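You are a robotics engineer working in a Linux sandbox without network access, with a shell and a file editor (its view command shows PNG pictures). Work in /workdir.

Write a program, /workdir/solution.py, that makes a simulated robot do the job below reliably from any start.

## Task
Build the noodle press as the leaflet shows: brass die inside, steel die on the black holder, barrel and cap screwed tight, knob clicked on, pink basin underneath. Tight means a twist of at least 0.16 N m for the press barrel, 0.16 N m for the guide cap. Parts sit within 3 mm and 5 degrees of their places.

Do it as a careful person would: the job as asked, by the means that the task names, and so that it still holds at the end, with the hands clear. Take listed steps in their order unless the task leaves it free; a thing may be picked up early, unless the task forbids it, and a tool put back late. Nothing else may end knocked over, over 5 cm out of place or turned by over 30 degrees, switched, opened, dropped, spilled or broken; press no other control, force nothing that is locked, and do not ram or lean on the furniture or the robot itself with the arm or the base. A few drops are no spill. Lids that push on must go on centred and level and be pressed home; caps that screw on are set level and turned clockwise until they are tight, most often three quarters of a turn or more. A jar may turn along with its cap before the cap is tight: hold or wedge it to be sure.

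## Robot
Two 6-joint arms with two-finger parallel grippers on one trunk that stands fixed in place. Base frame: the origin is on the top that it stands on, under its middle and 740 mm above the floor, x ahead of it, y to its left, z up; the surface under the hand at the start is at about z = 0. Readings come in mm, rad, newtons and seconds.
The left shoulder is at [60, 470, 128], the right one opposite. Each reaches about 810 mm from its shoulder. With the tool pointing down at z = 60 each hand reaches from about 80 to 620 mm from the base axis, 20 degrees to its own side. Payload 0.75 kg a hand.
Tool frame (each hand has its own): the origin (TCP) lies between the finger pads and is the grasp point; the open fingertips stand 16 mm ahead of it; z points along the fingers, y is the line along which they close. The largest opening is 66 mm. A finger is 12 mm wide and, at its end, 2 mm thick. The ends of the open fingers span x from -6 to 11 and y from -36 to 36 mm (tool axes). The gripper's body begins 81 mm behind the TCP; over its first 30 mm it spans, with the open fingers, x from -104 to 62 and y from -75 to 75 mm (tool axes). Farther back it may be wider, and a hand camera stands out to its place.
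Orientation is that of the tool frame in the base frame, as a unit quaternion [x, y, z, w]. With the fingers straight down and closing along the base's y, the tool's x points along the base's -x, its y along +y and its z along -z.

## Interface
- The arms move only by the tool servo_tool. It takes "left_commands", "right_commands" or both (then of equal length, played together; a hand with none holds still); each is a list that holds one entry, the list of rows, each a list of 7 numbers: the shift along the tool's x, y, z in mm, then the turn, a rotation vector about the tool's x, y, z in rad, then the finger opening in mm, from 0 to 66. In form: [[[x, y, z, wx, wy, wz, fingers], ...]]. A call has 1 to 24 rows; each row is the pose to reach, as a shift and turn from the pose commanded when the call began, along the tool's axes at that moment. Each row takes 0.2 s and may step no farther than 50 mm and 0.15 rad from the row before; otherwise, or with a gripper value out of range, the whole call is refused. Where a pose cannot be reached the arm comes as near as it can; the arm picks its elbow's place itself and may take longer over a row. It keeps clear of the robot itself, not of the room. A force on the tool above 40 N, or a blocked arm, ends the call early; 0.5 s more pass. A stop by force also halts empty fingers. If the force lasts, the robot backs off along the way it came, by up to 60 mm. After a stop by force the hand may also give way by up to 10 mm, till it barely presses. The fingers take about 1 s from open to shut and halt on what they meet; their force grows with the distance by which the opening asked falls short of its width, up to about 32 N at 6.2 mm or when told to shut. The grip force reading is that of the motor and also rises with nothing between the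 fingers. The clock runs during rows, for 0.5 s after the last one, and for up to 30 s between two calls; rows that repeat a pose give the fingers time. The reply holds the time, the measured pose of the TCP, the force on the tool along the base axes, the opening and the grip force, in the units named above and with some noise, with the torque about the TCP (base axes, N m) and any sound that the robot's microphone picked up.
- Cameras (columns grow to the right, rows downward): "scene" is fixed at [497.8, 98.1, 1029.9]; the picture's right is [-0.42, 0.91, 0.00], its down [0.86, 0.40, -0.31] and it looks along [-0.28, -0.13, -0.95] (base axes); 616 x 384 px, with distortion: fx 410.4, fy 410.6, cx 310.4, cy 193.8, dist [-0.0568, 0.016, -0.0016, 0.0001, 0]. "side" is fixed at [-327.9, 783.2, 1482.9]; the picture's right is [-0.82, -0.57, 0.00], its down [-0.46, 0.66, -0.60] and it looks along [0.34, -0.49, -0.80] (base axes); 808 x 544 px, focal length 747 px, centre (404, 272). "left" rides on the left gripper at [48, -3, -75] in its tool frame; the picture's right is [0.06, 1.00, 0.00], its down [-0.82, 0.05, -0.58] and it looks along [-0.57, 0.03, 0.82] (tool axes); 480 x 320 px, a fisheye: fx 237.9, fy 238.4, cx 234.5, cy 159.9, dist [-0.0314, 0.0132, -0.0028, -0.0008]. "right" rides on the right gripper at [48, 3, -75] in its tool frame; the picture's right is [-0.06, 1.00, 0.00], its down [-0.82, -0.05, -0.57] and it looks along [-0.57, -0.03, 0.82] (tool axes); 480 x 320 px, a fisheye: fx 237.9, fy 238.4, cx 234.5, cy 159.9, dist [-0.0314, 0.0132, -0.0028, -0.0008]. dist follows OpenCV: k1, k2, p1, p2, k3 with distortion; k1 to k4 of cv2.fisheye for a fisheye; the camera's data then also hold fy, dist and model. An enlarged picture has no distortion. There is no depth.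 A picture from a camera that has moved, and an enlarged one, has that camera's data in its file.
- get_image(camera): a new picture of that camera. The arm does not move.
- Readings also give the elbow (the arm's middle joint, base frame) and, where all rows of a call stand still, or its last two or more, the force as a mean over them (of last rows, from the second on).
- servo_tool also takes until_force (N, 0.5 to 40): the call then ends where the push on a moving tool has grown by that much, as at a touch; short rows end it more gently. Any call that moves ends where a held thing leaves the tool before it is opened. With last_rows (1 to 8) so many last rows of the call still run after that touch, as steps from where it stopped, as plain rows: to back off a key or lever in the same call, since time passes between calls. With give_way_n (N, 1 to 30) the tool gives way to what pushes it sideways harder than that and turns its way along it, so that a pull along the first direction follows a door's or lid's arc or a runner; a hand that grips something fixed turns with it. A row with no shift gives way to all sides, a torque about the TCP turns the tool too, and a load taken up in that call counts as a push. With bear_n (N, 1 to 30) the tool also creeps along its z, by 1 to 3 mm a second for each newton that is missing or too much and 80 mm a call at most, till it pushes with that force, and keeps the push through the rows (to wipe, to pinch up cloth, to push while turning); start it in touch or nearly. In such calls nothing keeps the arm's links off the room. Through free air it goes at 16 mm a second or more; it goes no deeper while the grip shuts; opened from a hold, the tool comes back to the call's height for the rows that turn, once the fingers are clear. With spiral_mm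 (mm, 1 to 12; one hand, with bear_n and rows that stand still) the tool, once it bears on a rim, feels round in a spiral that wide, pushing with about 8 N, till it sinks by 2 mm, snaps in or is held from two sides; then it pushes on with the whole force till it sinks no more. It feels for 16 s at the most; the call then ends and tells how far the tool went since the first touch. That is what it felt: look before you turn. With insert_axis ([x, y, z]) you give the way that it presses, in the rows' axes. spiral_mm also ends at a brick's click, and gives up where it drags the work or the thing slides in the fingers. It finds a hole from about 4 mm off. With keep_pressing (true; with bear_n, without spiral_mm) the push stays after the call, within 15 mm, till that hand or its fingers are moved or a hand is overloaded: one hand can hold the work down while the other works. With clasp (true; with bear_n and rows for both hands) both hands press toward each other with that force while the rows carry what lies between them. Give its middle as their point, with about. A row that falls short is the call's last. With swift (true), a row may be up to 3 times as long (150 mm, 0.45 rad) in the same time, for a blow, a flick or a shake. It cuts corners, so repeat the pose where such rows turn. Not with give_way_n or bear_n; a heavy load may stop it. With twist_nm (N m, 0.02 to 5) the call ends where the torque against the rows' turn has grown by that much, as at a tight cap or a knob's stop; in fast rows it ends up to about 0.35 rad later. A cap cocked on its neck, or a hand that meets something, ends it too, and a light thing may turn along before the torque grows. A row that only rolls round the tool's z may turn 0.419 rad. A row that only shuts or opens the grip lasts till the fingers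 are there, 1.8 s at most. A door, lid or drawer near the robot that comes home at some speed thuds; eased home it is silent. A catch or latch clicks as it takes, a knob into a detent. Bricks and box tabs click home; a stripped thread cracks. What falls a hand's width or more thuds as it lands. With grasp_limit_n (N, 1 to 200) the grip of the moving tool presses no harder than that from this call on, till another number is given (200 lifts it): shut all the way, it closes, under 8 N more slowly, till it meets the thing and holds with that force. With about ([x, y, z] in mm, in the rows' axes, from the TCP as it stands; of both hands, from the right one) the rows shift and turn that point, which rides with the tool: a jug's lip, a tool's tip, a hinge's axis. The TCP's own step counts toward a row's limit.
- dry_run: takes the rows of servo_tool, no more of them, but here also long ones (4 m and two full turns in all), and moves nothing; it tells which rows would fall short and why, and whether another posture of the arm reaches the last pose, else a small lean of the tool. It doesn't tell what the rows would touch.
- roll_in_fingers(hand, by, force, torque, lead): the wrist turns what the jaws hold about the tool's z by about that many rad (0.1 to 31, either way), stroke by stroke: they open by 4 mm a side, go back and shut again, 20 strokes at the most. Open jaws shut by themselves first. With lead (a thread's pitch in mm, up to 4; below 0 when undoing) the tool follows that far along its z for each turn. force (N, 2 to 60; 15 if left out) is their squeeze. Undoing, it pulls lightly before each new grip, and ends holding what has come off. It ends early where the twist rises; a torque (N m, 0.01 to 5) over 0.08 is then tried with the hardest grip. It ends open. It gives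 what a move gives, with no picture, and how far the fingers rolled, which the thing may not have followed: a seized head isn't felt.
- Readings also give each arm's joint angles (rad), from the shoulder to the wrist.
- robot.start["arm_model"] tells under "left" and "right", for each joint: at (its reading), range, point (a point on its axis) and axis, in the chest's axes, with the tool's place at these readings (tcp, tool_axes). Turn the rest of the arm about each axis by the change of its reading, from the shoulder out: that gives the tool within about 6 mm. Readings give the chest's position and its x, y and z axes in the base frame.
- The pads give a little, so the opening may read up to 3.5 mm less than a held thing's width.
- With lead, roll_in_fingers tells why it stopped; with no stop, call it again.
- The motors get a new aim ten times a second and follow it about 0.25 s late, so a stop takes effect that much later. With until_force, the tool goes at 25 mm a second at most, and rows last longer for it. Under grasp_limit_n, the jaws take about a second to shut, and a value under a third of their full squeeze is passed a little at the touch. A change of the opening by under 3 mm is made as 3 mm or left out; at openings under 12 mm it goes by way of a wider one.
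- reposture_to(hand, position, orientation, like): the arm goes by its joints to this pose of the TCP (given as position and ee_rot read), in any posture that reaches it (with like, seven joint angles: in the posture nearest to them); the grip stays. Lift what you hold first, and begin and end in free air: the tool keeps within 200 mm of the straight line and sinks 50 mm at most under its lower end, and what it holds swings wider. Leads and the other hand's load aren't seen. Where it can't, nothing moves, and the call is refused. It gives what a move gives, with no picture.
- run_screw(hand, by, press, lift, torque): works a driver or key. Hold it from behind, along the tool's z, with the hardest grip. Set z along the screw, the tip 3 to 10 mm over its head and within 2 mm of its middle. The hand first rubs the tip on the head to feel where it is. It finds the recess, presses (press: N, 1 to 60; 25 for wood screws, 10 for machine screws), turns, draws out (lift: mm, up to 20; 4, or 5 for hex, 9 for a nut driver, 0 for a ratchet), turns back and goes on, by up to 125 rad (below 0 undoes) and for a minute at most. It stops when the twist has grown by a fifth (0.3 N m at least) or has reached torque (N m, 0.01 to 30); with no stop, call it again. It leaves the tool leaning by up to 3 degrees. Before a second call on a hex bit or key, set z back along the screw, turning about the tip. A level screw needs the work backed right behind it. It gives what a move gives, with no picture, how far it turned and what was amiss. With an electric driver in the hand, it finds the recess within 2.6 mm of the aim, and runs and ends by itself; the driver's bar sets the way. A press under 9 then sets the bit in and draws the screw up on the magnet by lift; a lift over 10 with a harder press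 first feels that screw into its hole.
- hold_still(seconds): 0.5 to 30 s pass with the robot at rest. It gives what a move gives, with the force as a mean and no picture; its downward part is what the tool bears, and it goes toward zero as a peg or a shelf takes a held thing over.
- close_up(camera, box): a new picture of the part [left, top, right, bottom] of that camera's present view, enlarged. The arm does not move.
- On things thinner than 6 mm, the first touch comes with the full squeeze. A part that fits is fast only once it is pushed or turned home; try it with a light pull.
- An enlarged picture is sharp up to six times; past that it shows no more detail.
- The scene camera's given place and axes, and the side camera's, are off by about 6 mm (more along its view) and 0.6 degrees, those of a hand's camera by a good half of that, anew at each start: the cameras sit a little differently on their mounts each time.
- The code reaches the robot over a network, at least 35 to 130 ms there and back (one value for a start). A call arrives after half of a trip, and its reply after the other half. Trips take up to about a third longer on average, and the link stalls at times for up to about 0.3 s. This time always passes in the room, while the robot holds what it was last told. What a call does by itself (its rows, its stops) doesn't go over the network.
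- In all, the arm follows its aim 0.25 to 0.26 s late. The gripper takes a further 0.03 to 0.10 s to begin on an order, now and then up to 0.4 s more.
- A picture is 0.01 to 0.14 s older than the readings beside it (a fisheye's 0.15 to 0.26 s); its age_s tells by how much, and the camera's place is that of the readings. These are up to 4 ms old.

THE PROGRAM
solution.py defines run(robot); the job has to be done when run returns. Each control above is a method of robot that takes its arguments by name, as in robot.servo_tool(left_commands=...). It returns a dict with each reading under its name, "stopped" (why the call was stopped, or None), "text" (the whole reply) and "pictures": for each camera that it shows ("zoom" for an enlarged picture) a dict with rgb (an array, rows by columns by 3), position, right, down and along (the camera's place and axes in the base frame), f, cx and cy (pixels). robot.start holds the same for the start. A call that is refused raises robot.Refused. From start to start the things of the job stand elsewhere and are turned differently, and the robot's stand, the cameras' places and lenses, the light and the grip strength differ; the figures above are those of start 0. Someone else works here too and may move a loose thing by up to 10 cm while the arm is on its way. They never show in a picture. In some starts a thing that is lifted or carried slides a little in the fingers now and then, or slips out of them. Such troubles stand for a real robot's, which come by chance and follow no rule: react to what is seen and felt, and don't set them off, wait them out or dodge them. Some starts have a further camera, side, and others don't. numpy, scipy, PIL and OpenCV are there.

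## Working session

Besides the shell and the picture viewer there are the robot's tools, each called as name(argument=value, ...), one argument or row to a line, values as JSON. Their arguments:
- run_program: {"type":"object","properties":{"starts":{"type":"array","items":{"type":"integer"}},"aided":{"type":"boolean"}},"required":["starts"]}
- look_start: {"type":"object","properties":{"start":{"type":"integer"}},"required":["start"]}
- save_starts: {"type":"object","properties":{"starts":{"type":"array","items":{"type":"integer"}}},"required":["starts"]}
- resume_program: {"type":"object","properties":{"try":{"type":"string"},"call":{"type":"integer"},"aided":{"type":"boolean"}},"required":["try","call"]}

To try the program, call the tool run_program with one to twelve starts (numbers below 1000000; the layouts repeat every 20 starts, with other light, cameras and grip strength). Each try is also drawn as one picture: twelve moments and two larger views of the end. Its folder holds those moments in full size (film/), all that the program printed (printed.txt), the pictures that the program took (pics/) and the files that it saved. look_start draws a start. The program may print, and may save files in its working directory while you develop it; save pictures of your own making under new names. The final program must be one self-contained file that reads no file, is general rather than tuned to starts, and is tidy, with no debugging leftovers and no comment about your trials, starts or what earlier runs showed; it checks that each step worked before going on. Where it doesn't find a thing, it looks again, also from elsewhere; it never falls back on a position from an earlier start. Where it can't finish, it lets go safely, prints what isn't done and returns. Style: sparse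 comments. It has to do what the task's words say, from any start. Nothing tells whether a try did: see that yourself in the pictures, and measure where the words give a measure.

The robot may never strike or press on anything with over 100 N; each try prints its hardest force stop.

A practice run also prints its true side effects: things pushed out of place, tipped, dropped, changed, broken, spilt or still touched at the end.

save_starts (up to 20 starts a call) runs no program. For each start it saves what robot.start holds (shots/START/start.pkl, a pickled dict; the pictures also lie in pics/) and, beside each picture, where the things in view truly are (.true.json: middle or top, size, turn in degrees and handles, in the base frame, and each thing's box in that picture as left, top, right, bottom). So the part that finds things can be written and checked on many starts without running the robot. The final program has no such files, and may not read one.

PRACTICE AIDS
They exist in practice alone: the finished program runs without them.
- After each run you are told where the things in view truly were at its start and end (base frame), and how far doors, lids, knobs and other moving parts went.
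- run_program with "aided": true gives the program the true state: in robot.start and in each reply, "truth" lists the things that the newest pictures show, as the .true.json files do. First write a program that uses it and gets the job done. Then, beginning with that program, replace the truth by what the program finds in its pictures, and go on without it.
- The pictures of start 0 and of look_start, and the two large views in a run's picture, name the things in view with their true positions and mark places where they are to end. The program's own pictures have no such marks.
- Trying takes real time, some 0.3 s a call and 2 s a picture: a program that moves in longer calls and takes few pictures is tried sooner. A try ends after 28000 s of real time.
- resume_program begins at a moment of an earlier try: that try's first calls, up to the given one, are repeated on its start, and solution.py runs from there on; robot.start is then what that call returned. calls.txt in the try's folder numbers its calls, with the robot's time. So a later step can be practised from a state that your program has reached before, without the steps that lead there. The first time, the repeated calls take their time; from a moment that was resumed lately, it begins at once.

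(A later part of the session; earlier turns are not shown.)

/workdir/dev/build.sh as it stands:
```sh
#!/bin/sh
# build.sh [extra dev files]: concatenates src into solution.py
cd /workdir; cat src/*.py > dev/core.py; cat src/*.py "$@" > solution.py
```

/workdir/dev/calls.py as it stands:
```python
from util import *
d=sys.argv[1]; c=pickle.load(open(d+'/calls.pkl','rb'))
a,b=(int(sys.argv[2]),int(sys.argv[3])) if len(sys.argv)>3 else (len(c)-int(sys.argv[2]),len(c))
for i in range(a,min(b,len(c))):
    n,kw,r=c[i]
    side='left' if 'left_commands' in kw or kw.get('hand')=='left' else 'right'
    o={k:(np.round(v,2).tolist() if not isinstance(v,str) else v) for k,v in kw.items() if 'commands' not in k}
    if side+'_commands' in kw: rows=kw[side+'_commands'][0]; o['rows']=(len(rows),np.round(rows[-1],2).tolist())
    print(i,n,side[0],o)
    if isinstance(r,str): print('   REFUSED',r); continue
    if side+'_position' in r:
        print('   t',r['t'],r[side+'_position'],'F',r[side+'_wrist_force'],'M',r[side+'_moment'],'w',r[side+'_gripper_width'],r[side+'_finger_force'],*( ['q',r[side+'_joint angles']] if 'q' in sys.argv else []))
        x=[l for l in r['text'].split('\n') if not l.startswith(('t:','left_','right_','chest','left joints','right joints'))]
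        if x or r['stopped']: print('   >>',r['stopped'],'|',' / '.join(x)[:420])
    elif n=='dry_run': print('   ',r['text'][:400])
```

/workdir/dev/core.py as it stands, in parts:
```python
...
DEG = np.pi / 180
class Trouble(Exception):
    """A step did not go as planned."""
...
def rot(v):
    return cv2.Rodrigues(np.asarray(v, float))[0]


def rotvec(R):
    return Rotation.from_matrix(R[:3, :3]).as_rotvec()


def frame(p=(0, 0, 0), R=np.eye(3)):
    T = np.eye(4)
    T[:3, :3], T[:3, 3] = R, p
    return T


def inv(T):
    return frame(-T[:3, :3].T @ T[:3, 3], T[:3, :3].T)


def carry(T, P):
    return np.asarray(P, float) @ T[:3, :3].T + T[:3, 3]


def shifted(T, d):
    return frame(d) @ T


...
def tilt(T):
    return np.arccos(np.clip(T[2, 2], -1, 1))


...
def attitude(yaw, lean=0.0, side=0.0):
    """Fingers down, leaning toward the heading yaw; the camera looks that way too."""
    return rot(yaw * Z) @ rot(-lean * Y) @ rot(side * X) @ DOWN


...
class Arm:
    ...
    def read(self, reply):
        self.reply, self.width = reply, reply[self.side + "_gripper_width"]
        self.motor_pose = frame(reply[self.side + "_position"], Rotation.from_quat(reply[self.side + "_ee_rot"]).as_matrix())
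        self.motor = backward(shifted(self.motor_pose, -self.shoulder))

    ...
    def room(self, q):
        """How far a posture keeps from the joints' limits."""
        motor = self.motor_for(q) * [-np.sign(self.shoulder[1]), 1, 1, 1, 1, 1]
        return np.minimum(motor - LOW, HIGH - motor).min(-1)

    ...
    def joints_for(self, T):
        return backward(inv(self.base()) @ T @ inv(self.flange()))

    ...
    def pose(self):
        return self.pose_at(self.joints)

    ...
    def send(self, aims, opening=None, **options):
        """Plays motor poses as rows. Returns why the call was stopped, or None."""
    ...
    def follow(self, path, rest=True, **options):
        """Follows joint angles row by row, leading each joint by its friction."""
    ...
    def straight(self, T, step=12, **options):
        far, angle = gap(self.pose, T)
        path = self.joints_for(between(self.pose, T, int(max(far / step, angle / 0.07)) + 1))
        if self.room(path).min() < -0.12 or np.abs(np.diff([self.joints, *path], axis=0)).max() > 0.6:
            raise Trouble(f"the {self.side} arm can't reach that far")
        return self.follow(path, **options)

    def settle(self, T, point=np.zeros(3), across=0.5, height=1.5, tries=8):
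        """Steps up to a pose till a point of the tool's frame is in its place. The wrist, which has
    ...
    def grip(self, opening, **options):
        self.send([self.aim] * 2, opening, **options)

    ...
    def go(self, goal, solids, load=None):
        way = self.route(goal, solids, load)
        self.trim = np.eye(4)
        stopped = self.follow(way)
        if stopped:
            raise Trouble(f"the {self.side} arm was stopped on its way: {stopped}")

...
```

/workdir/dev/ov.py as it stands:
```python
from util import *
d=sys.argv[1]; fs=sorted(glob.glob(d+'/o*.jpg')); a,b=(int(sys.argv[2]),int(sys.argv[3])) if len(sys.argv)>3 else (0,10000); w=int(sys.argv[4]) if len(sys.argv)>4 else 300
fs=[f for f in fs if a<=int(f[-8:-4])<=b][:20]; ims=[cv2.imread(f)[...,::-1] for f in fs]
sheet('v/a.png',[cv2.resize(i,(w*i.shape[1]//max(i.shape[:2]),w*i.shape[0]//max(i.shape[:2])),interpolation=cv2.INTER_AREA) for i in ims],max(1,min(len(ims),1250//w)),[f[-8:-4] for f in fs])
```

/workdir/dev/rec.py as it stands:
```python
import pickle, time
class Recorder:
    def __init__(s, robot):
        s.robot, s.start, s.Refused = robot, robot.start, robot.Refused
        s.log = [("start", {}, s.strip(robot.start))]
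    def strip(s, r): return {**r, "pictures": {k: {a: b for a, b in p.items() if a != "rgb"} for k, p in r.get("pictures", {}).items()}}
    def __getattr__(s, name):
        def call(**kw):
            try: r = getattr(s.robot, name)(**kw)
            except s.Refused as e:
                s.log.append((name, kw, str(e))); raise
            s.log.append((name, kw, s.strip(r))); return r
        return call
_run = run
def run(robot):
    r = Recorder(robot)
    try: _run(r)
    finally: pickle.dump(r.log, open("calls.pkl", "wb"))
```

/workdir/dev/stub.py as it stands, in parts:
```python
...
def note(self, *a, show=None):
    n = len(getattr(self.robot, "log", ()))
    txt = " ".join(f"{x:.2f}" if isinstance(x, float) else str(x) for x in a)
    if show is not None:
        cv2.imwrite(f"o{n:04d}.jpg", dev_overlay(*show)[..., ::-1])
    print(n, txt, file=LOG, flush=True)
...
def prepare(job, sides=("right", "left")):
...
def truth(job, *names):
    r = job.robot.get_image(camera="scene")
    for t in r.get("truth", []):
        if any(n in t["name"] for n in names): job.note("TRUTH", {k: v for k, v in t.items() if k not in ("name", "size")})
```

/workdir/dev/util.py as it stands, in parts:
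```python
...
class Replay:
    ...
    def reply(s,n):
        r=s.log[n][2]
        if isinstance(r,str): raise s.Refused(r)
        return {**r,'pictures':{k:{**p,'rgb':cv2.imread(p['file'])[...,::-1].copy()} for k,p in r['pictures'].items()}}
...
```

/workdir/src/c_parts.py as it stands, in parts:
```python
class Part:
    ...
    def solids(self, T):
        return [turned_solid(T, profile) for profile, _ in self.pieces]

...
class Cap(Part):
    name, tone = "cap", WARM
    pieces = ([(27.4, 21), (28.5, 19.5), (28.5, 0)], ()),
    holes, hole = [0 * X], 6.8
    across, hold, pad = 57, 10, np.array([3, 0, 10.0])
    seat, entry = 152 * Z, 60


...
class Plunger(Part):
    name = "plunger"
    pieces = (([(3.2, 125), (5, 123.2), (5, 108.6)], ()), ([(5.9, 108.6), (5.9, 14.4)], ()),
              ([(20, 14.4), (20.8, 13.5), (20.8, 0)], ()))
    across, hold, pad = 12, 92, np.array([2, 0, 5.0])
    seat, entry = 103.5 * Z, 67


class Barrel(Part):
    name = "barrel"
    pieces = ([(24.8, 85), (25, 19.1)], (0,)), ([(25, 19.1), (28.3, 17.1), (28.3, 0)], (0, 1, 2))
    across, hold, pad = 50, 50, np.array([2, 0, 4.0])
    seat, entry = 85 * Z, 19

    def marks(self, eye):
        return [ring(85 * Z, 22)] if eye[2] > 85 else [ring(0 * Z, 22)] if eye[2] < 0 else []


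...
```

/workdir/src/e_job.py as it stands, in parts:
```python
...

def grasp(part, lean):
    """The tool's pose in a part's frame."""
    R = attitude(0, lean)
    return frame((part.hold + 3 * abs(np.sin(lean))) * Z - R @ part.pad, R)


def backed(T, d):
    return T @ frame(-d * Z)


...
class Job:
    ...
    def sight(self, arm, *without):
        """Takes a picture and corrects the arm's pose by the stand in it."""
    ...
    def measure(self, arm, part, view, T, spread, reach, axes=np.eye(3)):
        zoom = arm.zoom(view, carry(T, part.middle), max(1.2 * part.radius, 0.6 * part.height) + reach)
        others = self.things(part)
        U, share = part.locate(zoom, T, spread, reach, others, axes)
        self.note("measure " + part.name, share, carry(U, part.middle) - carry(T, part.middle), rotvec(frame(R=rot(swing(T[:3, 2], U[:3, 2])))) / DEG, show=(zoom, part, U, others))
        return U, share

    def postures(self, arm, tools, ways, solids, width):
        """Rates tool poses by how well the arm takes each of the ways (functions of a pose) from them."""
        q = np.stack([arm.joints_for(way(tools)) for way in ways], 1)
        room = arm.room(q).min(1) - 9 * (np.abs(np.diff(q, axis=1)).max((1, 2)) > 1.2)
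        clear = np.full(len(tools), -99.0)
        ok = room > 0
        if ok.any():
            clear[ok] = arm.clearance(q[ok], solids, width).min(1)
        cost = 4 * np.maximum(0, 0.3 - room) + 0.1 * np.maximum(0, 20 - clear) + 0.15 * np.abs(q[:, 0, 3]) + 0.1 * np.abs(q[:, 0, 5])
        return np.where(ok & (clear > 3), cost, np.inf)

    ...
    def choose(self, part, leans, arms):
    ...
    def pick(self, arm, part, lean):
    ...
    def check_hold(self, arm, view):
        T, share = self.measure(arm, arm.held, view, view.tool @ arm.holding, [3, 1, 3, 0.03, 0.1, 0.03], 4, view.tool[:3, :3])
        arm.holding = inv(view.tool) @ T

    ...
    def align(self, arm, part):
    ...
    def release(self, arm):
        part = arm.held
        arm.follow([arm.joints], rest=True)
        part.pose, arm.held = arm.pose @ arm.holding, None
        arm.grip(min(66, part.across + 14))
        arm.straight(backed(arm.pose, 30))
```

```bash
cd /workdir
python3 - <<'E'
s=open('/workdir/src/c_parts.py').read()
s=s.replace("seat, entry = 85 * Z, 19","seat, entry, tight, turning = 92 * Z, 11, 85.7, 45")
s=s.replace("seat, entry = 152 * Z, 60","seat, entry, tight, turning = 160 * Z, 68, 153, 12")
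s=s.replace("seat, entry = 103.5 * Z, 67","seat, entry = 103 * Z, 68")
open('/workdir/src/c_parts.py','w').write(s)
s=open('/workdir/src/e_job.py').read()
s=s.replace('''def grasp(part, lean):
    """The tool's pose in a part's frame."""
    R = attitude(0, lean)
    return frame((part.hold + 3 * abs(np.sin(lean))) * Z - R @ part.pad, R)''','''def grasp(part, lean, height=None):
    """The tool's pose in a part's frame."""
    R = attitude(0, lean)
    return frame(((height or part.hold) + 3 * abs(np.sin(lean))) * Z - R @ part.pad, R)''')
s+='''
    def plan_strokes(self, part):
        """The arm, grasp and range of turns about the neck that give long strokes with little lean."""
        options = []
        angles = -np.arange(0, 720, 10) * DEG
        for arm in self.arms:
            for lean in np.arange(-40, 41, 5) * DEG:
                G = grasp(part, lean, part.turning)
                tools = np.array([self.stand @ frame(part.seat, rot(a * Z)) @ G for a in angles])
                good = np.isfinite(self.postures(arm, tools, [lambda T: T, lambda T: shifted(T, 6 * Z)], self.solids(arm, part), 66, 0.05))
                entry = np.isfinite(self.postures(arm, tools, [lambda T: backed(T, 25)], self.solids(arm, part), 66))
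                q = arm.joints_for(tools)
                for first in np.flatnonzero(good[:36]):
                    last = first
                    while last < first + 24 and good[last + 1] and np.abs(q[last + 1] - q[last]).max() < 0.5:
                        last += 1
                    if last > first + 3 and entry[first:last + 1].any():
                        options.append((12 / (last - first) + 2 * abs(lean) - 0.1 * arm.room(q[first:last + 1]).min(), arm, G, angles[first], angles[last]))
        if not options:
            raise Trouble(f"no way to turn the {part.name}")
        return min(options, key=lambda option: option[0])[1:]

    def screw(self, part):
        arm, G, first, last = self.plan_strokes(part)
        self.note("strokes", arm.side, tilt(G) / DEG, first / DEG, last / DEG)
        other = self.left if arm is self.right else self.right
        other.go(other.park, self.solids(other))
        foot = carry(self.stand, part.seat)

        def arc(a, b, sink=0.0):
            n = int(abs(b - a) / 0.12) + 1
            return arm.joints_for(np.array([frame(foot - k * sink * Z, rot((a + k * (b - a)) * Z)) @ G for k in np.arange(1, n + 1) / n]))

        angle = (first + last) / 2
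        arm.opening = 66
        arm.go(arm.joints_for(backed(frame(foot, rot(angle * Z)) @ G, 25)), self.solids(arm))
        self.sight(arm)
        arm.straight(frame(foot, rot(angle * Z)) @ G)
        for stroke in range(16):
            arm.follow(arc(angle, first))
            view = self.sight(arm)
            T, share = self.measure(arm, part, view, frame(foot), [1, 1, 3, 0.01, 0.01, 0.01], 3)
            foot[2] = T[2, 3]
            part.pose = frame(foot)
            arm.settle(frame(foot, rot(first * Z)) @ G, part.pad, 0.7, 1.5, 4)
            arm.grip(0)
            sink = (first - last) / np.pi
            stopped = arm.follow(arc(first, last, sink), rest=False, twist_nm=0.3)
            twist = np.dot(arm.reply[arm.side + "_moment"], arm.motor_pose[:3, 2])
            angle = first - (first - rotvec(arm.pose @ inv(G))[2] + 0.3) % (2 * np.pi) + 0.3
            self.note("stroke", stroke, foot[2], arm.width, angle / DEG, twist, arm.reply[arm.side + "_wrist_force"], stopped)
            foot[2] -= (first - angle) / np.pi
            arm.follow([arm.joints])
            arm.grip(66)
            if stopped:
                break
        arm.follow(arc(angle, (first + last) / 2))
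        arm.straight(backed(arm.pose, 25))
        T, share = self.measure(arm, part, self.sight(arm), frame(foot), [1, 1, 3, 0.01, 0.01, 0.01], 3)
        self.note("height", T[2, 3])
        part.pose = frame(foot)
        arm.go(arm.park, self.solids(arm))
'''
s=s.replace("def postures(self, arm, tools, ways, solids, width):","def postures(self, arm, tools, ways, solids, width, margin=0.0):").replace("ok = room > 0\n","ok = room > margin\n")
open('/workdir/src/e_job.py','w').write(s)
E
cat > dev/x3.py <<'E'
def txt(r): return " / ".join(l for l in r["text"].split("\n") if not l.startswith(("t:", "left_", "right_", "chest", "left joints", "right joints")))[:600]
def set_on(job, A, part, step=3, deeper=2):
    tool = job.align(A, part)
    st = A.straight(shifted(tool, -deeper * Z), step)
    job.note("seated", st, carry(A.pose @ A.holding, 0 * Z) - carry(job.stand, part.seat), A.reply[A.side + "_wrist_force"], txt(A.reply))
    job.check_hold(A, job.sight(A))
    job.note("seated", carry(A.pose @ A.holding, 0 * Z) - carry(job.stand, part.seat))
def do(job, part, leans, arms, **k):
    cost, A, lean = job.choose(part, leans, arms); job.note("choice", part.name, cost, lean)
    job.pick(A, part, lean); set_on(job, A, part, **k); return A
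def run(robot):
    job = Job(robot); prepare(job); L, R = job.arms
    up = [(a * DEG, abs(a) / 30) for a in range(0, 50, 5)]
    do(job, job.brass, up, [R]); job.release(R); R.go(R.park, job.solids(R))
    do(job, job.barrel, [(a * DEG, abs(abs(a) - 50) / 50) for a in range(-90, 91, 10) if abs(a) > 30], [L]); job.release(L)
    job.screw(job.barrel); truth(job, "barrel")
    do(job, job.plunger, up[4:], [R], step=6); job.release(R); R.go(R.park, job.solids(R)); truth(job, "plunger")
    do(job, job.cap, up, [R], step=6, deeper=4); job.release(R); R.go(R.park, job.solids(R)); truth(job, "cap")
    job.cap.seat = job.cap.pose[2, 3] * Z
    job.screw(job.cap); truth(job, "cap", "plunger")
    A = do(job, job.knob, up, [R], deeper=0)
    for k in range(8):
        st = A.send([shifted(A.aim, -2 * Z)] * 2)
        job.note("press", st, carry(A.pose @ A.holding, 0 * Z) - carry(job.stand, job.knob.seat), A.reply["right_wrist_force"], txt(A.reply))
        if st or "click" in A.reply["text"]: break
    job.check_hold(A, job.sight(A)); job.release(R); R.go(R.park, job.solids(R)); truth(job, "knob", "plunger")
E
dev/build.sh dev/stub.py dev/x3.py dev/rec.py
```

```text
(no output)
```

run_program(
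  starts=[2,10],
  aided=true,
)

```text
start 2: the program crashed; ended at 181 s after 105 calls; force stops 0; side effects: none; picture: runs/024_start2/film.png
truly, at the start (base frame, mm): noodle basin middle [166.0, 277.0, 24.0], turned 54.0 degrees; fine die middle [237.0, -256.0, 8.0], turned -46.0 degrees; coarse die middle [195.0, -329.0, 8.0], turned 96.0 degrees; press plunger middle [395.0, -408.0, 63.0], turned -138.0 degrees; press barrel middle [355.0, 160.0, 27.0], turned -172.0 degrees; guide cap middle [361.0, -208.0, 11.0], turned -104.0 degrees; wooden knob middle [186.0, -160.0, 18.0], turned 131.0 degrees; leaflet middle [531.0, 10.0, 133.0], turned -90.0 degrees
truly, at the end (base frame, mm): noodle basin middle [166.0, 277.0, 24.0], turned 54.0 degrees; fine die middle [267.0, 9.0, 96.0], turned -30.0 degrees; coarse die middle [195.0, -329.0, 8.0], turned 96.0 degrees; press plunger middle [395.0, -408.0, 63.0], turned -138.0 degrees; press barrel middle [267.0, 10.0, 134.0], turned 41.0 degrees; guide cap middle [361.0, -208.0, 11.0], turned -104.0 degrees; wooden knob middle [186.0, -160.0, 18.0], turned 131.0 degrees; leaflet middle [531.0, 10.0, 133.0], turned -90.0 degrees
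Traceback (most recent call last):
  File "solution.py", line 1114, in run
    try: _run(r)
         ~~~~^^^
  File "solution.py", line 1087, in run
    job.screw(job.barrel); truth(job, "barrel")
    ~~~~~~~~~^^^^^^^^^^^^
  File "solution.py", line 967, in screw
    arm, G, first, last = self.plan_strokes(part)
                          ~~~~~~~~~~~~~~~~~^^^^^^
  File "solution.py", line 954, in plan_strokes
    entry = np.isfinite(self.postures(arm, tools, [lambda T: backed(T, 25)], self.solids(arm, part), 66))
                        ~~~~~~~~~~~~~^^^^^^^^^^^^^^^^^^^^^^^^^^^^^^^^^^^^^^^^^^^^^^^^^^^^^^^^^^^^^^^^^^^
  File "solution.py", line 861, in postures
    room = arm.room(q).min(1) - 9 * (np.abs(np.diff(q, axis=1)).max((1, 2)) > 1.2)
                                     ~~~~~~~~~~~~~~~~~~~~~~~~~~~~~~^^^^^^^^
ValueError: zero-size array to reduction operation maximum which has no identity

start 10: the program crashed; ended at 176 s after 104 calls; force stops 0; side effects: none; picture: runs/024_start10/film.png
truly, at the start (base frame, mm): noodle basin middle [103.0, 213.0, 24.0], turned -13.0 degrees; fine die middle [254.0, -162.0, 8.0], turned -7.0 degrees; coarse die middle [362.0, -215.0, 8.0], turned -155.0 degrees; press plunger middle [329.0, -297.0, 63.0], turned 49.0 degrees; press barrel middle [302.0, 331.0, 27.0], turned -160.0 degrees; guide cap middle [173.0, -222.0, 11.0], turned 142.0 degrees; wooden knob middle [227.0, -350.0, 18.0], turned 125.0 degrees; leaflet middle [481.0, 60.0, 133.0], turned -90.0 degrees
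truly, at the end (base frame, mm): noodle basin middle [103.0, 213.0, 24.0], turned -13.0 degrees; fine die middle [216.0, 61.0, 96.0], turned 3.0 degrees; coarse die middle [362.0, -215.0, 8.0], turned -155.0 degrees; press plunger middle [329.0, -297.0, 63.0], turned 49.0 degrees; press barrel middle [217.0, 60.0, 134.0], turned 70.0 degrees; guide cap middle [173.0, -222.0, 11.0], turned 142.0 degrees; wooden knob middle [227.0, -350.0, 18.0], turned 125.0 degrees; leaflet middle [481.0, 60.0, 133.0], turned -90.0 degrees
Traceback (most recent call last):
  File "solution.py", line 1114, in run
    try: _run(r)
         ~~~~^^^
  File "solution.py", line 1087, in run
    job.screw(job.barrel); truth(job, "barrel")
    ~~~~~~~~~^^^^^^^^^^^^
  File "solution.py", line 967, in screw
    arm, G, first, last = self.plan_strokes(part)
                          ~~~~~~~~~~~~~~~~~^^^^^^
  File "solution.py", line 954, in plan_strokes
    entry = np.isfinite(self.postures(arm, tools, [lambda T: backed(T, 25)], self.solids(arm, part), 66))
                        ~~~~~~~~~~~~~^^^^^^^^^^^^^^^^^^^^^^^^^^^^^^^^^^^^^^^^^^^^^^^^^^^^^^^^^^^^^^^^^^^
  File "solution.py", line 861, in postures
    room = arm.room(q).min(1) - 9 * (np.abs(np.diff(q, axis=1)).max((1, 2)) > 1.2)
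                                     ~~~~~~~~~~~~~~~~~~~~~~~~~~~~~~^^^^^^^^
ValueError: zero-size array to reduction operation maximum which has no identity
```

```bash
cd /workdir && python3 - <<'E'
s=open('/workdir/src/e_job.py').read()
s=s.replace("(np.abs(np.diff(q, axis=1)).max((1, 2)) > 1.2)","(np.ptp(q, axis=1).max(1) > 1.2)")
open('/workdir/src/e_job.py','w').write(s)
s=open('/workdir/dev/rec.py').read()
s=s.replace('''    finally:''','''    except Exception as e:
        import traceback
        print("CRASH", repr(e)[:300], [f"{f.name}:{f.lineno}" for f in traceback.extract_tb(e.__traceback__)][-5:])
    finally:''')
open('/workdir/dev/rec.py','w').write(s)
E
dev/build.sh dev/stub.py dev/x3.py dev/rec.py
```

```text
(no output)
```

run_program(
  starts=[2,10],
  aided=true,
)

```text
start 2: the program ran to its end; ended at 1231 s after 630 calls; force stops 0; side effects: none; picture: runs/025_start2/film.png
truly, at the start (base frame, mm): noodle basin middle [166.0, 277.0, 24.0], turned 54.0 degrees; fine die middle [237.0, -256.0, 8.0], turned -46.0 degrees; coarse die middle [195.0, -329.0, 8.0], turned 96.0 degrees; press plunger middle [395.0, -408.0, 63.0], turned -138.0 degrees; press barrel middle [355.0, 160.0, 27.0], turned -172.0 degrees; guide cap middle [361.0, -208.0, 11.0], turned -104.0 degrees; wooden knob middle [186.0, -160.0, 18.0], turned 131.0 degrees; leaflet middle [531.0, 10.0, 133.0], turned -90.0 degrees
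truly, at the end (base frame, mm): noodle basin middle [166.0, 277.0, 24.0], turned 54.0 degrees; fine die middle [268.0, 10.0, 96.0], turned -33.0 degrees; coarse die middle [195.0, -329.0, 8.0], turned 96.0 degrees; press plunger middle [272.0, 8.0, 166.0], turned -144.0 degrees; press barrel middle [314.0, 194.0, 28.0], turned 105.0 degrees; guide cap middle [273.0, 8.0, 116.0], turned -151.0 degrees; wooden knob middle [-41.0, 269.0, 18.0], turned -4.0 degrees

start 10: the program ran to its end; ended at 659 s after 390 calls; force stops 0; side effects: none; picture: runs/025_start10/film.png
truly, at the start (base frame, mm): noodle basin middle [103.0, 213.0, 24.0], turned -13.0 degrees; fine die middle [254.0, -162.0, 8.0], turned -7.0 degrees; coarse die middle [362.0, -215.0, 8.0], turned -155.0 degrees; press plunger middle [329.0, -297.0, 63.0], turned 49.0 degrees; press barrel middle [302.0, 331.0, 27.0], turned -160.0 degrees; guide cap middle [173.0, -222.0, 11.0], turned 142.0 degrees; wooden knob middle [227.0, -350.0, 18.0], turned 125.0 degrees; leaflet middle [481.0, 60.0, 133.0], turned -90.0 degrees
truly, at the end (base frame, mm): noodle basin middle [103.0, 213.0, 24.0], turned -13.0 degrees; fine die middle [217.0, 59.0, 96.0], turned 1.0 degrees; coarse die middle [362.0, -215.0, 8.0], turned -155.0 degrees; press plunger middle [217.0, 60.0, 166.0], turned 128.0 degrees; press barrel middle [217.0, 60.0, 128.0], turned 71.0 degrees; guide cap middle [217.0, 60.0, 168.0], turned 102.0 degrees; wooden knob middle [153.0, -295.0, 18.0], turned 142.0 degrees
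```

```bash
cd /workdir && sed -n '/strokes/,$p' runs/025_start2/log.txt | grep -v "sight\|^[0-9]* measure" | cut -c1-260; echo;  sed -n '/strokes/,$p' runs/025_start10/log.txt | grep -v "sight\|^[0-9]* measure" | cut -c1-200
```

```text
103 strokes left 180.00 -270.00 -510.00
118 stroke 0 93.04 0.00 -509.72 -0.13 [4.9, -13.3, 0.9] None
130 stroke 1 92.00 0.00 -509.63 -0.09 [5.4, -11.7, 0.8] None
140 stroke 2 91.08 0.00 -509.76 -0.09 [1.2, -4.9, -1.1] None
153 stroke 3 89.49 0.00 -509.92 -0.07 [4.0, -7.9, 0.1] None
165 stroke 4 88.18 0.00 -509.74 -0.10 [4.5, -9.6, 1.3] None
178 stroke 5 86.85 0.00 -509.67 -0.09 [5.9, -12.5, 1.1] None
188 stroke 6 85.46 0.00 -509.79 -0.06 [2.5, -5.4, -1.8] None
200 stroke 7 85.23 0.00 -509.66 -0.12 [5.1, -9.3, 0.2] None
211 stroke 8 83.13 0.00 -509.52 -0.08 [4.4, -9.9, 0.6] None
222 stroke 9 81.59 0.00 -509.68 -0.13 [3.4, -6.3, -0.6] None
232 stroke 10 80.76 0.00 -509.67 -0.07 [5.4, -10.8, 1.3] None
242 stroke 11 79.67 0.00 -509.91 -0.06 [6.2, -13.3, 0.0] None
255 stroke 12 79.33 0.00 -509.81 -0.07 [5.8, -12.2, 0.4] None
266 stroke 13 78.85 0.00 -509.91 -0.07 [4.9, -13.0, 0.6] None
277 stroke 14 77.54 0.00 -509.91 -0.11 [5.7, -12.0, 0.3] None
287 stroke 15 76.64 0.00 -509.92 -0.10 [5.3, -11.8, 0.9] None
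293 height 75.74
296 TRUTH {'centre': [314.0, 194.0, 28.0], 'yaw': 105.0, 'tilt': 93, 'foot_top_z': [-8.0, 63.0]}
296 choice plunger 1.01 0.35
306 gripped 10.90 32.80 [ 2.46 -0.04  5.76]
313 off [ 4.55 -0.25 82.22] 1.81
323 off [ 0.71  1.53 73.09] 0.18
332 seated None [-2.89  3.3   6.02] [-4.2, -3.4, -0.4] 
334 seated [-2.5   5.99  1.3 ]
340 TRUTH {'centre': [267.0, 14.0, 166.0], 'yaw': -41.0, 'tilt': 0, 'foot_top_z': [103.0, 228.0]}
340 choice cap 2.09 0.26
349 gripped 58.50 33.00 [ 3.61 -0.16 11.6 ]
355 off [ 2.11  3.86 74.23] 0.92
365 off [-0.62 -0.35 72.66] 0.65
374 seated None [-1.32 -1.37 -5.14] [-4.9, -7.8, -5.0] 
376 seated [-0.02 -0.74 -5.35]
382 TRUTH {'centre': [267.0, 15.0, 116.0], 'yaw': -49.0, 'tilt': 0, 'foot_top_z': [105.0, 126.0]}
382 strokes left 180.00 -270.00 -510.00
397 stroke 0 153.35 10.50 -509.29 -0.08 [4.7, -10.0, 0.7] None
409 stroke 1 152.39 10.50 -509.50 -0.12 [6.7, -12.9, 1.1] None
419 stroke 2 153.17 10.50 -509.55 -0.08 [6.2, -13.8, 1.1] None
429 stroke 3 150.06 10.50 -509.45 -0.10 [7.2, -13.9, 2.8] None
442 stroke 4 146.40 10.50 -509.52 -0.08 [3.8, -9.3, -0.6] None
452 stroke 5 141.27 10.50 -509.64 -0.10 [6.1, -12.8, 2.5] None
464 stroke 6 139.04 10.50 -509.88 -0.05 [2.0, -3.0, -3.0] None
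477 stroke 7 137.18 10.50 -509.60 -0.09 [5.6, -11.6, 1.8] None
488 stroke 8 136.56 10.50 -509.46 -0.08 [5.9, -10.8, 0.5] None
500 stroke 9 136.27 10.50 -509.59 -0.12 [7.0, -13.1, 3.6] None
510 stroke 10 134.61 10.50 -509.45 -0.10 [3.9, -8.4, 0.0] None
523 stroke 11 134.09 10.90 -510.39 -0.10 [1.6, -5.6, -1.3] None
533 stroke 12 131.77 10.50 -509.93 -0.11 [4.8, -11.6, 2.9] None
546 stroke 13 130.27 10.50 -509.83 -0.11 [3.4, -7.8, 0.1] None
559 stroke 14 125.72 10.90 -509.36 -0.11 [5.1, -9.0, 4.0] None
572 stroke 15 124.60 10.90 -510.61 -0.16 [2.0, -9.5, 7.1] None
578 height 123.65
581 TRUTH {'centre': [270.0, 8.0, 166.0], 'yaw': -143.0, 'tilt': 0, 'foot_top_z': [103.0, 228.0]}
581 TRUTH {'centre': [271.0, 8.0, 116.0], 'yaw': -151.0, 'tilt': 0, 'foot_top_z': [105.0, 126.0]}
581 choice knob 1.21 0.35
591 gripped 44.50 32.90 [4.26 0.73 9.29]
597 off [ 1.98 -0.51 30.89] 0.85
607 off [ 0.36  0.5  22.78] 0.25
613 seated None [-4.65  3.57 16.43] [-4.0, -5.1, 4.7] 
615 seated [-4.35  3.49 15.99]
616 press None [-5.63  4.52 16.  ] [0.3, 4.5, 13.4] 
617 press None [-5.48  4.98 16.02] [1.8, 6.0, 15.5] 
618 press None [-5.47  4.9  15.95] [1.6, 5.1, 15.2] 
619 press None [-5.54  4.84 15.88] [1.4, 5.9, 16.1] 
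620 press None [-5.55  4.93 15.8 ] [2.2, 5.0, 17.8] 
621 press None [-5.46  5.31 15.74] [1.3, 5.2, 18.8] 
622 press None [-5.42  5.65 15.66] [-0.1, 5.2, 18.5] 
623 press None [-5.14  6.15 15.49] [2.0, 5.1, 19.8] 
631 TRUTH {'centre': [272.0, 8.0, 166.0], 'yaw': -144.0, 'tilt': 0, 'foot_top_z': [103.0, 228.0]}
631 TRUTH {'centre': [-41.0, 269.0, 18.0], 'yaw': -4.0, 'tilt': 180, 'foot_top_z': [0.0, 36.0]}

111 strokes left 180.00 -270.00 -510.00
124 stroke 0 92.36 49.90 -510.36 -0.11 [-1.3, 1.0, 2.8] None
137 stroke 1 91.00 49.90 -510.13 -0.15 [0.4, -4.6, 6.5] None
149 stroke 2 89.65 49.40 -510.02 -0.13 [-0.2, 0.4, 4.8] None
161 stroke 3 88.39 49.90 -509.87 -0.11 [1.9, -4.2, 6.1] None
171 stroke 4 87.06 49.40 -390.16 0.21 [0.0, 1.1, 2.4] stopped in row 19 (left hand): the torque grew by the amount asked; the commanded pose is now the measured one
177 height 86.28
180 TRUTH {'centre': [217.0, 60.0, 128.0], 'yaw': 71.0, 'tilt': 0, 'foot_top_z': [86.0, 171.0]}
180 choice plunger 2.54 0.44
191 gripped 10.70 33.10 [ 0.77 -1.12  5.68]
197 off [ 6.1  -0.77 76.96] 1.32
207 off [ 0.77 -0.09 73.31] 1.05
216 seated None [-0.81  1.08  5.31] [-3.3, -7.3, -0.1] 
218 seated [0.06 0.11 1.49]
224 TRUTH {'centre': [217.0, 60.0, 166.0], 'yaw': 128.0, 'tilt': 0, 'foot_top_z': [103.0, 228.0]}
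224 choice cap 2.87 0.26
233 gripped 58.90 32.90 [ 3.28  0.04 11.14]
239 off [ 2.81  0.6  77.11] 1.98
249 off [-1.02  1.26 66.54] 0.54
258 seated None [ 3.34  1.28 12.22] [-1.7, -8.5, 0.8] 
260 seated [ 3.05  0.32 12.6 ]
266 TRUTH {'centre': [217.0, 60.0, 174.0], 'yaw': 101.0, 'tilt': 0, 'foot_top_z': [163.0, 184.0]}
266 strokes left 180.00 -270.00 -510.00
280 stroke 0 171.98 58.70 -509.69 -0.12 [2.8, -5.9, 3.6] None
291 stroke 1 170.23 58.90 -509.91 -0.11 [2.2, -6.1, 3.4] None
303 stroke 2 160.61 58.90 -510.05 -0.15 [2.8, -11.9, 0.8] None
314 stroke 3 158.98 58.90 -509.74 -0.14 [1.3, -6.9, 2.6] None
326 stroke 4 158.93 59.00 -392.90 0.44 [2.7, -3.6, 3.4] stopped in row 19 (left hand): the torque grew by the amount asked; the commanded pose is now the measured one
332 height 158.21
335 TRUTH {'centre': [217.0, 60.0, 166.0], 'yaw': 128.0, 'tilt': 0, 'foot_top_z': [103.0, 228.0]}
335 TRUTH {'centre': [217.0, 60.0, 168.0], 'yaw': 102.0, 'tilt': 0, 'foot_top_z': [157.0, 178.0]}
335 choice knob 1.85 0.35
347 gripped 0.00 22.00 [ 6.34 -0.77  8.48]
354 off [ 7.61  1.86 29.41] 3.76
364 off [-0.39 -1.17 17.39] 4.87
373 seated None [0.36 0.22 0.3 ] [2.7, 4.4, 1.3] 
375 seated [0.29 0.73 0.31]
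376 press None [0.43 2.31 0.13] [3.9, 9.4, 3.7] 
377 press None [ 0.65  2.68 -0.59] [4.7, 11.5, 7.4] 
378 press None [ 0.66  3.03 -0.6 ] [4.7, 10.6, 7.6] 
379 press None [ 0.7   3.29 -0.6 ] [4.3, 10.7, 7.9] 
380 press None [ 1.11  3.78 -0.81] [3.2, 6.9, 7.3] 
381 press None [ 1.1   3.98 -0.82] [2.9, 9.2, 9.3] 
382 press None [ 1.18  4.2  -0.82] [4.1, 8.6, 10.5] 
383 press None [ 1.16  4.41 -0.83] [3.1, 7.8, 9.2] 
391 TRUTH {'centre': [217.0, 60.0, 166.0], 'yaw': 128.0, 'tilt': 0, 'foot_top_z': [103.0, 228.0]}
391 TRUTH {'centre': [153.0, -295.0, 18.0], 'yaw': 142.0, 'tilt': 0, 'foot_top_z': [0.0, 36.0]}
```

```bash
cd /workdir && sed -n '/choice barrel/,/strokes/p' runs/025_start2/log.txt | cut -c1-200; sed -n '/choice plunger/,/strokes/p' runs/025_start10/log.txt | grep "measure\|sight" | cut -c1-200;  python3 dev/ov.py runs/025_start10 181 305 250
```

```text
72 choice barrel 0.93 -1.22
75 measure barrel 0.68 [1.41 0.61 1.27] [-0.08  0.58 -0.09]
78 measure barrel 0.61 [ 0.03 -0.01 -0.28] [ 0.01 -0.06 -0.1 ]
80 gripped 49.10 33.10 [-1.25  0.04  5.71]
83 measure barrel 0.16 [-1.46 -0.66  1.47] [ 0.07 -0.89  2.07]
86 sight 0.00 [0. 0. 0.]
87 measure barrel 0.34 [-0.72 -1.31  1.66] [-0.62  0.97  0.  ]
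87 off [ 0.89 -1.57 25.23] 1.13
90 sight 0.00 [0. 0. 0.]
91 measure barrel 0.37 [-1.48 -1.56  2.13] [-0.17  1.38 -0.  ]
91 off [-1.27 -0.8  17.27] 1.16
98 seated None [ 0.72 -0.81 -1.76] [1.9, -1.6, -0.8] 
99 sight 0.00 [0. 0. 0.]
100 measure barrel 0.36 [-0.92 -0.64  3.09] [-0.45 -0.13  0.  ]
100 seated [ 1.11 -0.99  0.76]
103 strokes left 180.00 -270.00 -510.00
183 measure plunger 0.93 [-3.16  0.95  2.23] [ 0.94 -1.17  0.  ]
186 measure plunger 0.89 [-0.68 -0.63  0.77] [ 0.09 -0.3  -0.  ]
194 measure plunger 0.83 [2.3  1.04 1.55] [-1.07  0.95  0.  ]
196 sight 0.98 [-2.83  0.12  0.48]
197 measure plunger 0.80 [ 0.01 -0.51  0.36] [ 0.15  0.2  -0.  ]
206 sight 1.00 [ 1.82 -0.76 -0.32]
207 measure plunger 0.80 [-0.25  0.59  0.19] [-0.89 -0.13 -0.01]
217 sight 0.92 [-0.13  0.07  0.29]
218 measure plunger 0.82 [ 0.18 -0.63 -3.38] [0.17 0.15 0.  ]
227 measure cap 0.85 [-1.19 -3.17  2.1 ] [ 0.7  -0.48  0.  ]
230 measure cap 0.72 [ 0.13 -0.7  -0.42] [ 0.25 -0.5  -0.  ]
236 measure cap 0.72 [-0.18  0.6  -0.37] [-0.46 -0.05 -0.01]
238 sight 0.95 [-1.66  1.22 -5.95]
239 measure cap 0.73 [-0.23 -0.03  0.09] [-0.33  1.1  -0.03]
248 sight 0.97 [ 1.16 -1.12  6.18]
249 measure cap 0.70 [ 0.17  0.16 -0.59] [-0.1 -0.1  0. ]
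259 sight 0.95 [ 0.02 -0.29 -0.36]
260 measure cap 0.68 [-0.65  0.32  0.3 ] [-4.57  0.81 -0.05]
```

View /workdir/v/a.png

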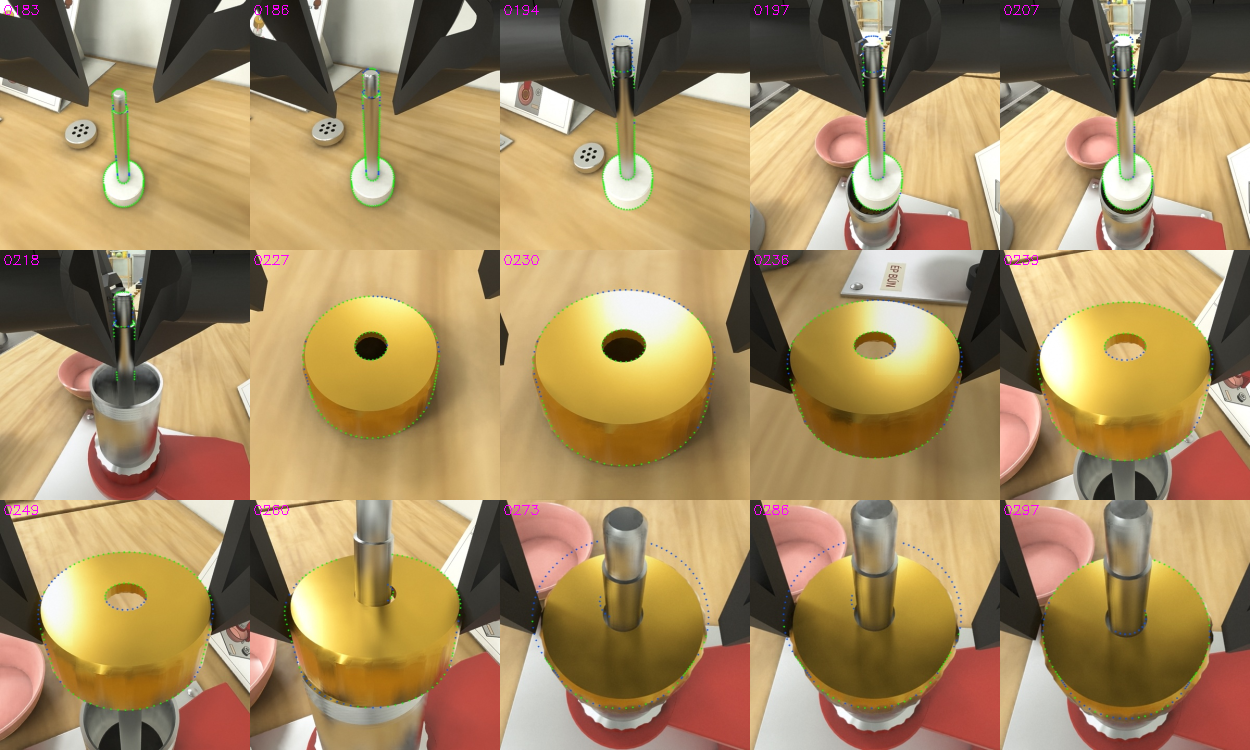

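```bash
cd /workdir && python3 dev/calls.py runs/025_start2 79 85 | cut -c1-250; python3 dev/ov.py runs/025_start2 75 87 300
```

```text
79 servo_tool l {'rows': (2, [0.0, 0.0, 0.0, 0.0, 0.0, 0.0, 0.0])}
   t 146.6 [343.1, 161.8, 31.1] F [-0.4, 0.9, 0.8] M [0.12, 0.15, 0.04] w 49.1 33.1
80 servo_tool l {'rows': (8, [-16.6, -9.64, -46.66, 0.0, 0.01, -0.0, 0.0])}
   t 149.1 [340.0, 161.9, 76.9] F [-1.8, 1.2, -1.6] M [-0.1, -0.07, 0.04] w 0.0 25.3
   >> stopped in row 8 (left hand): the held thing left the tool; the commanded pose is now the measured one | stopped in row 8 (left hand): the held thing left the tool; the commanded pose is now the measured one
81 get_image r {'camera': 'left'}
82 close_up r {'camera': 'left', 'box': [107.27, 28.43, 367.27, 288.43]}
83 servo_tool l {'rows': (22, [39.06, -162.01, -148.86, 0.18, 1.49, -0.78, 0.0])}
   t 154.8 [276.8, 10.9, 233.1] F [-0.5, -0.7, 3.4] M [0.09, 0.03, -0.1] w 0.0 25.5
84 servo_tool l {'rows': (6, [-55.94, 5.89, 17.81, -0.0, -0.01, 0.01, 0.0])}
   t 156.6 [273.8, 13.9, 170.6] F [0.4, -0.2, 0.5] M [0.04, 0.13, 0.0] w 0.0 25.6
```

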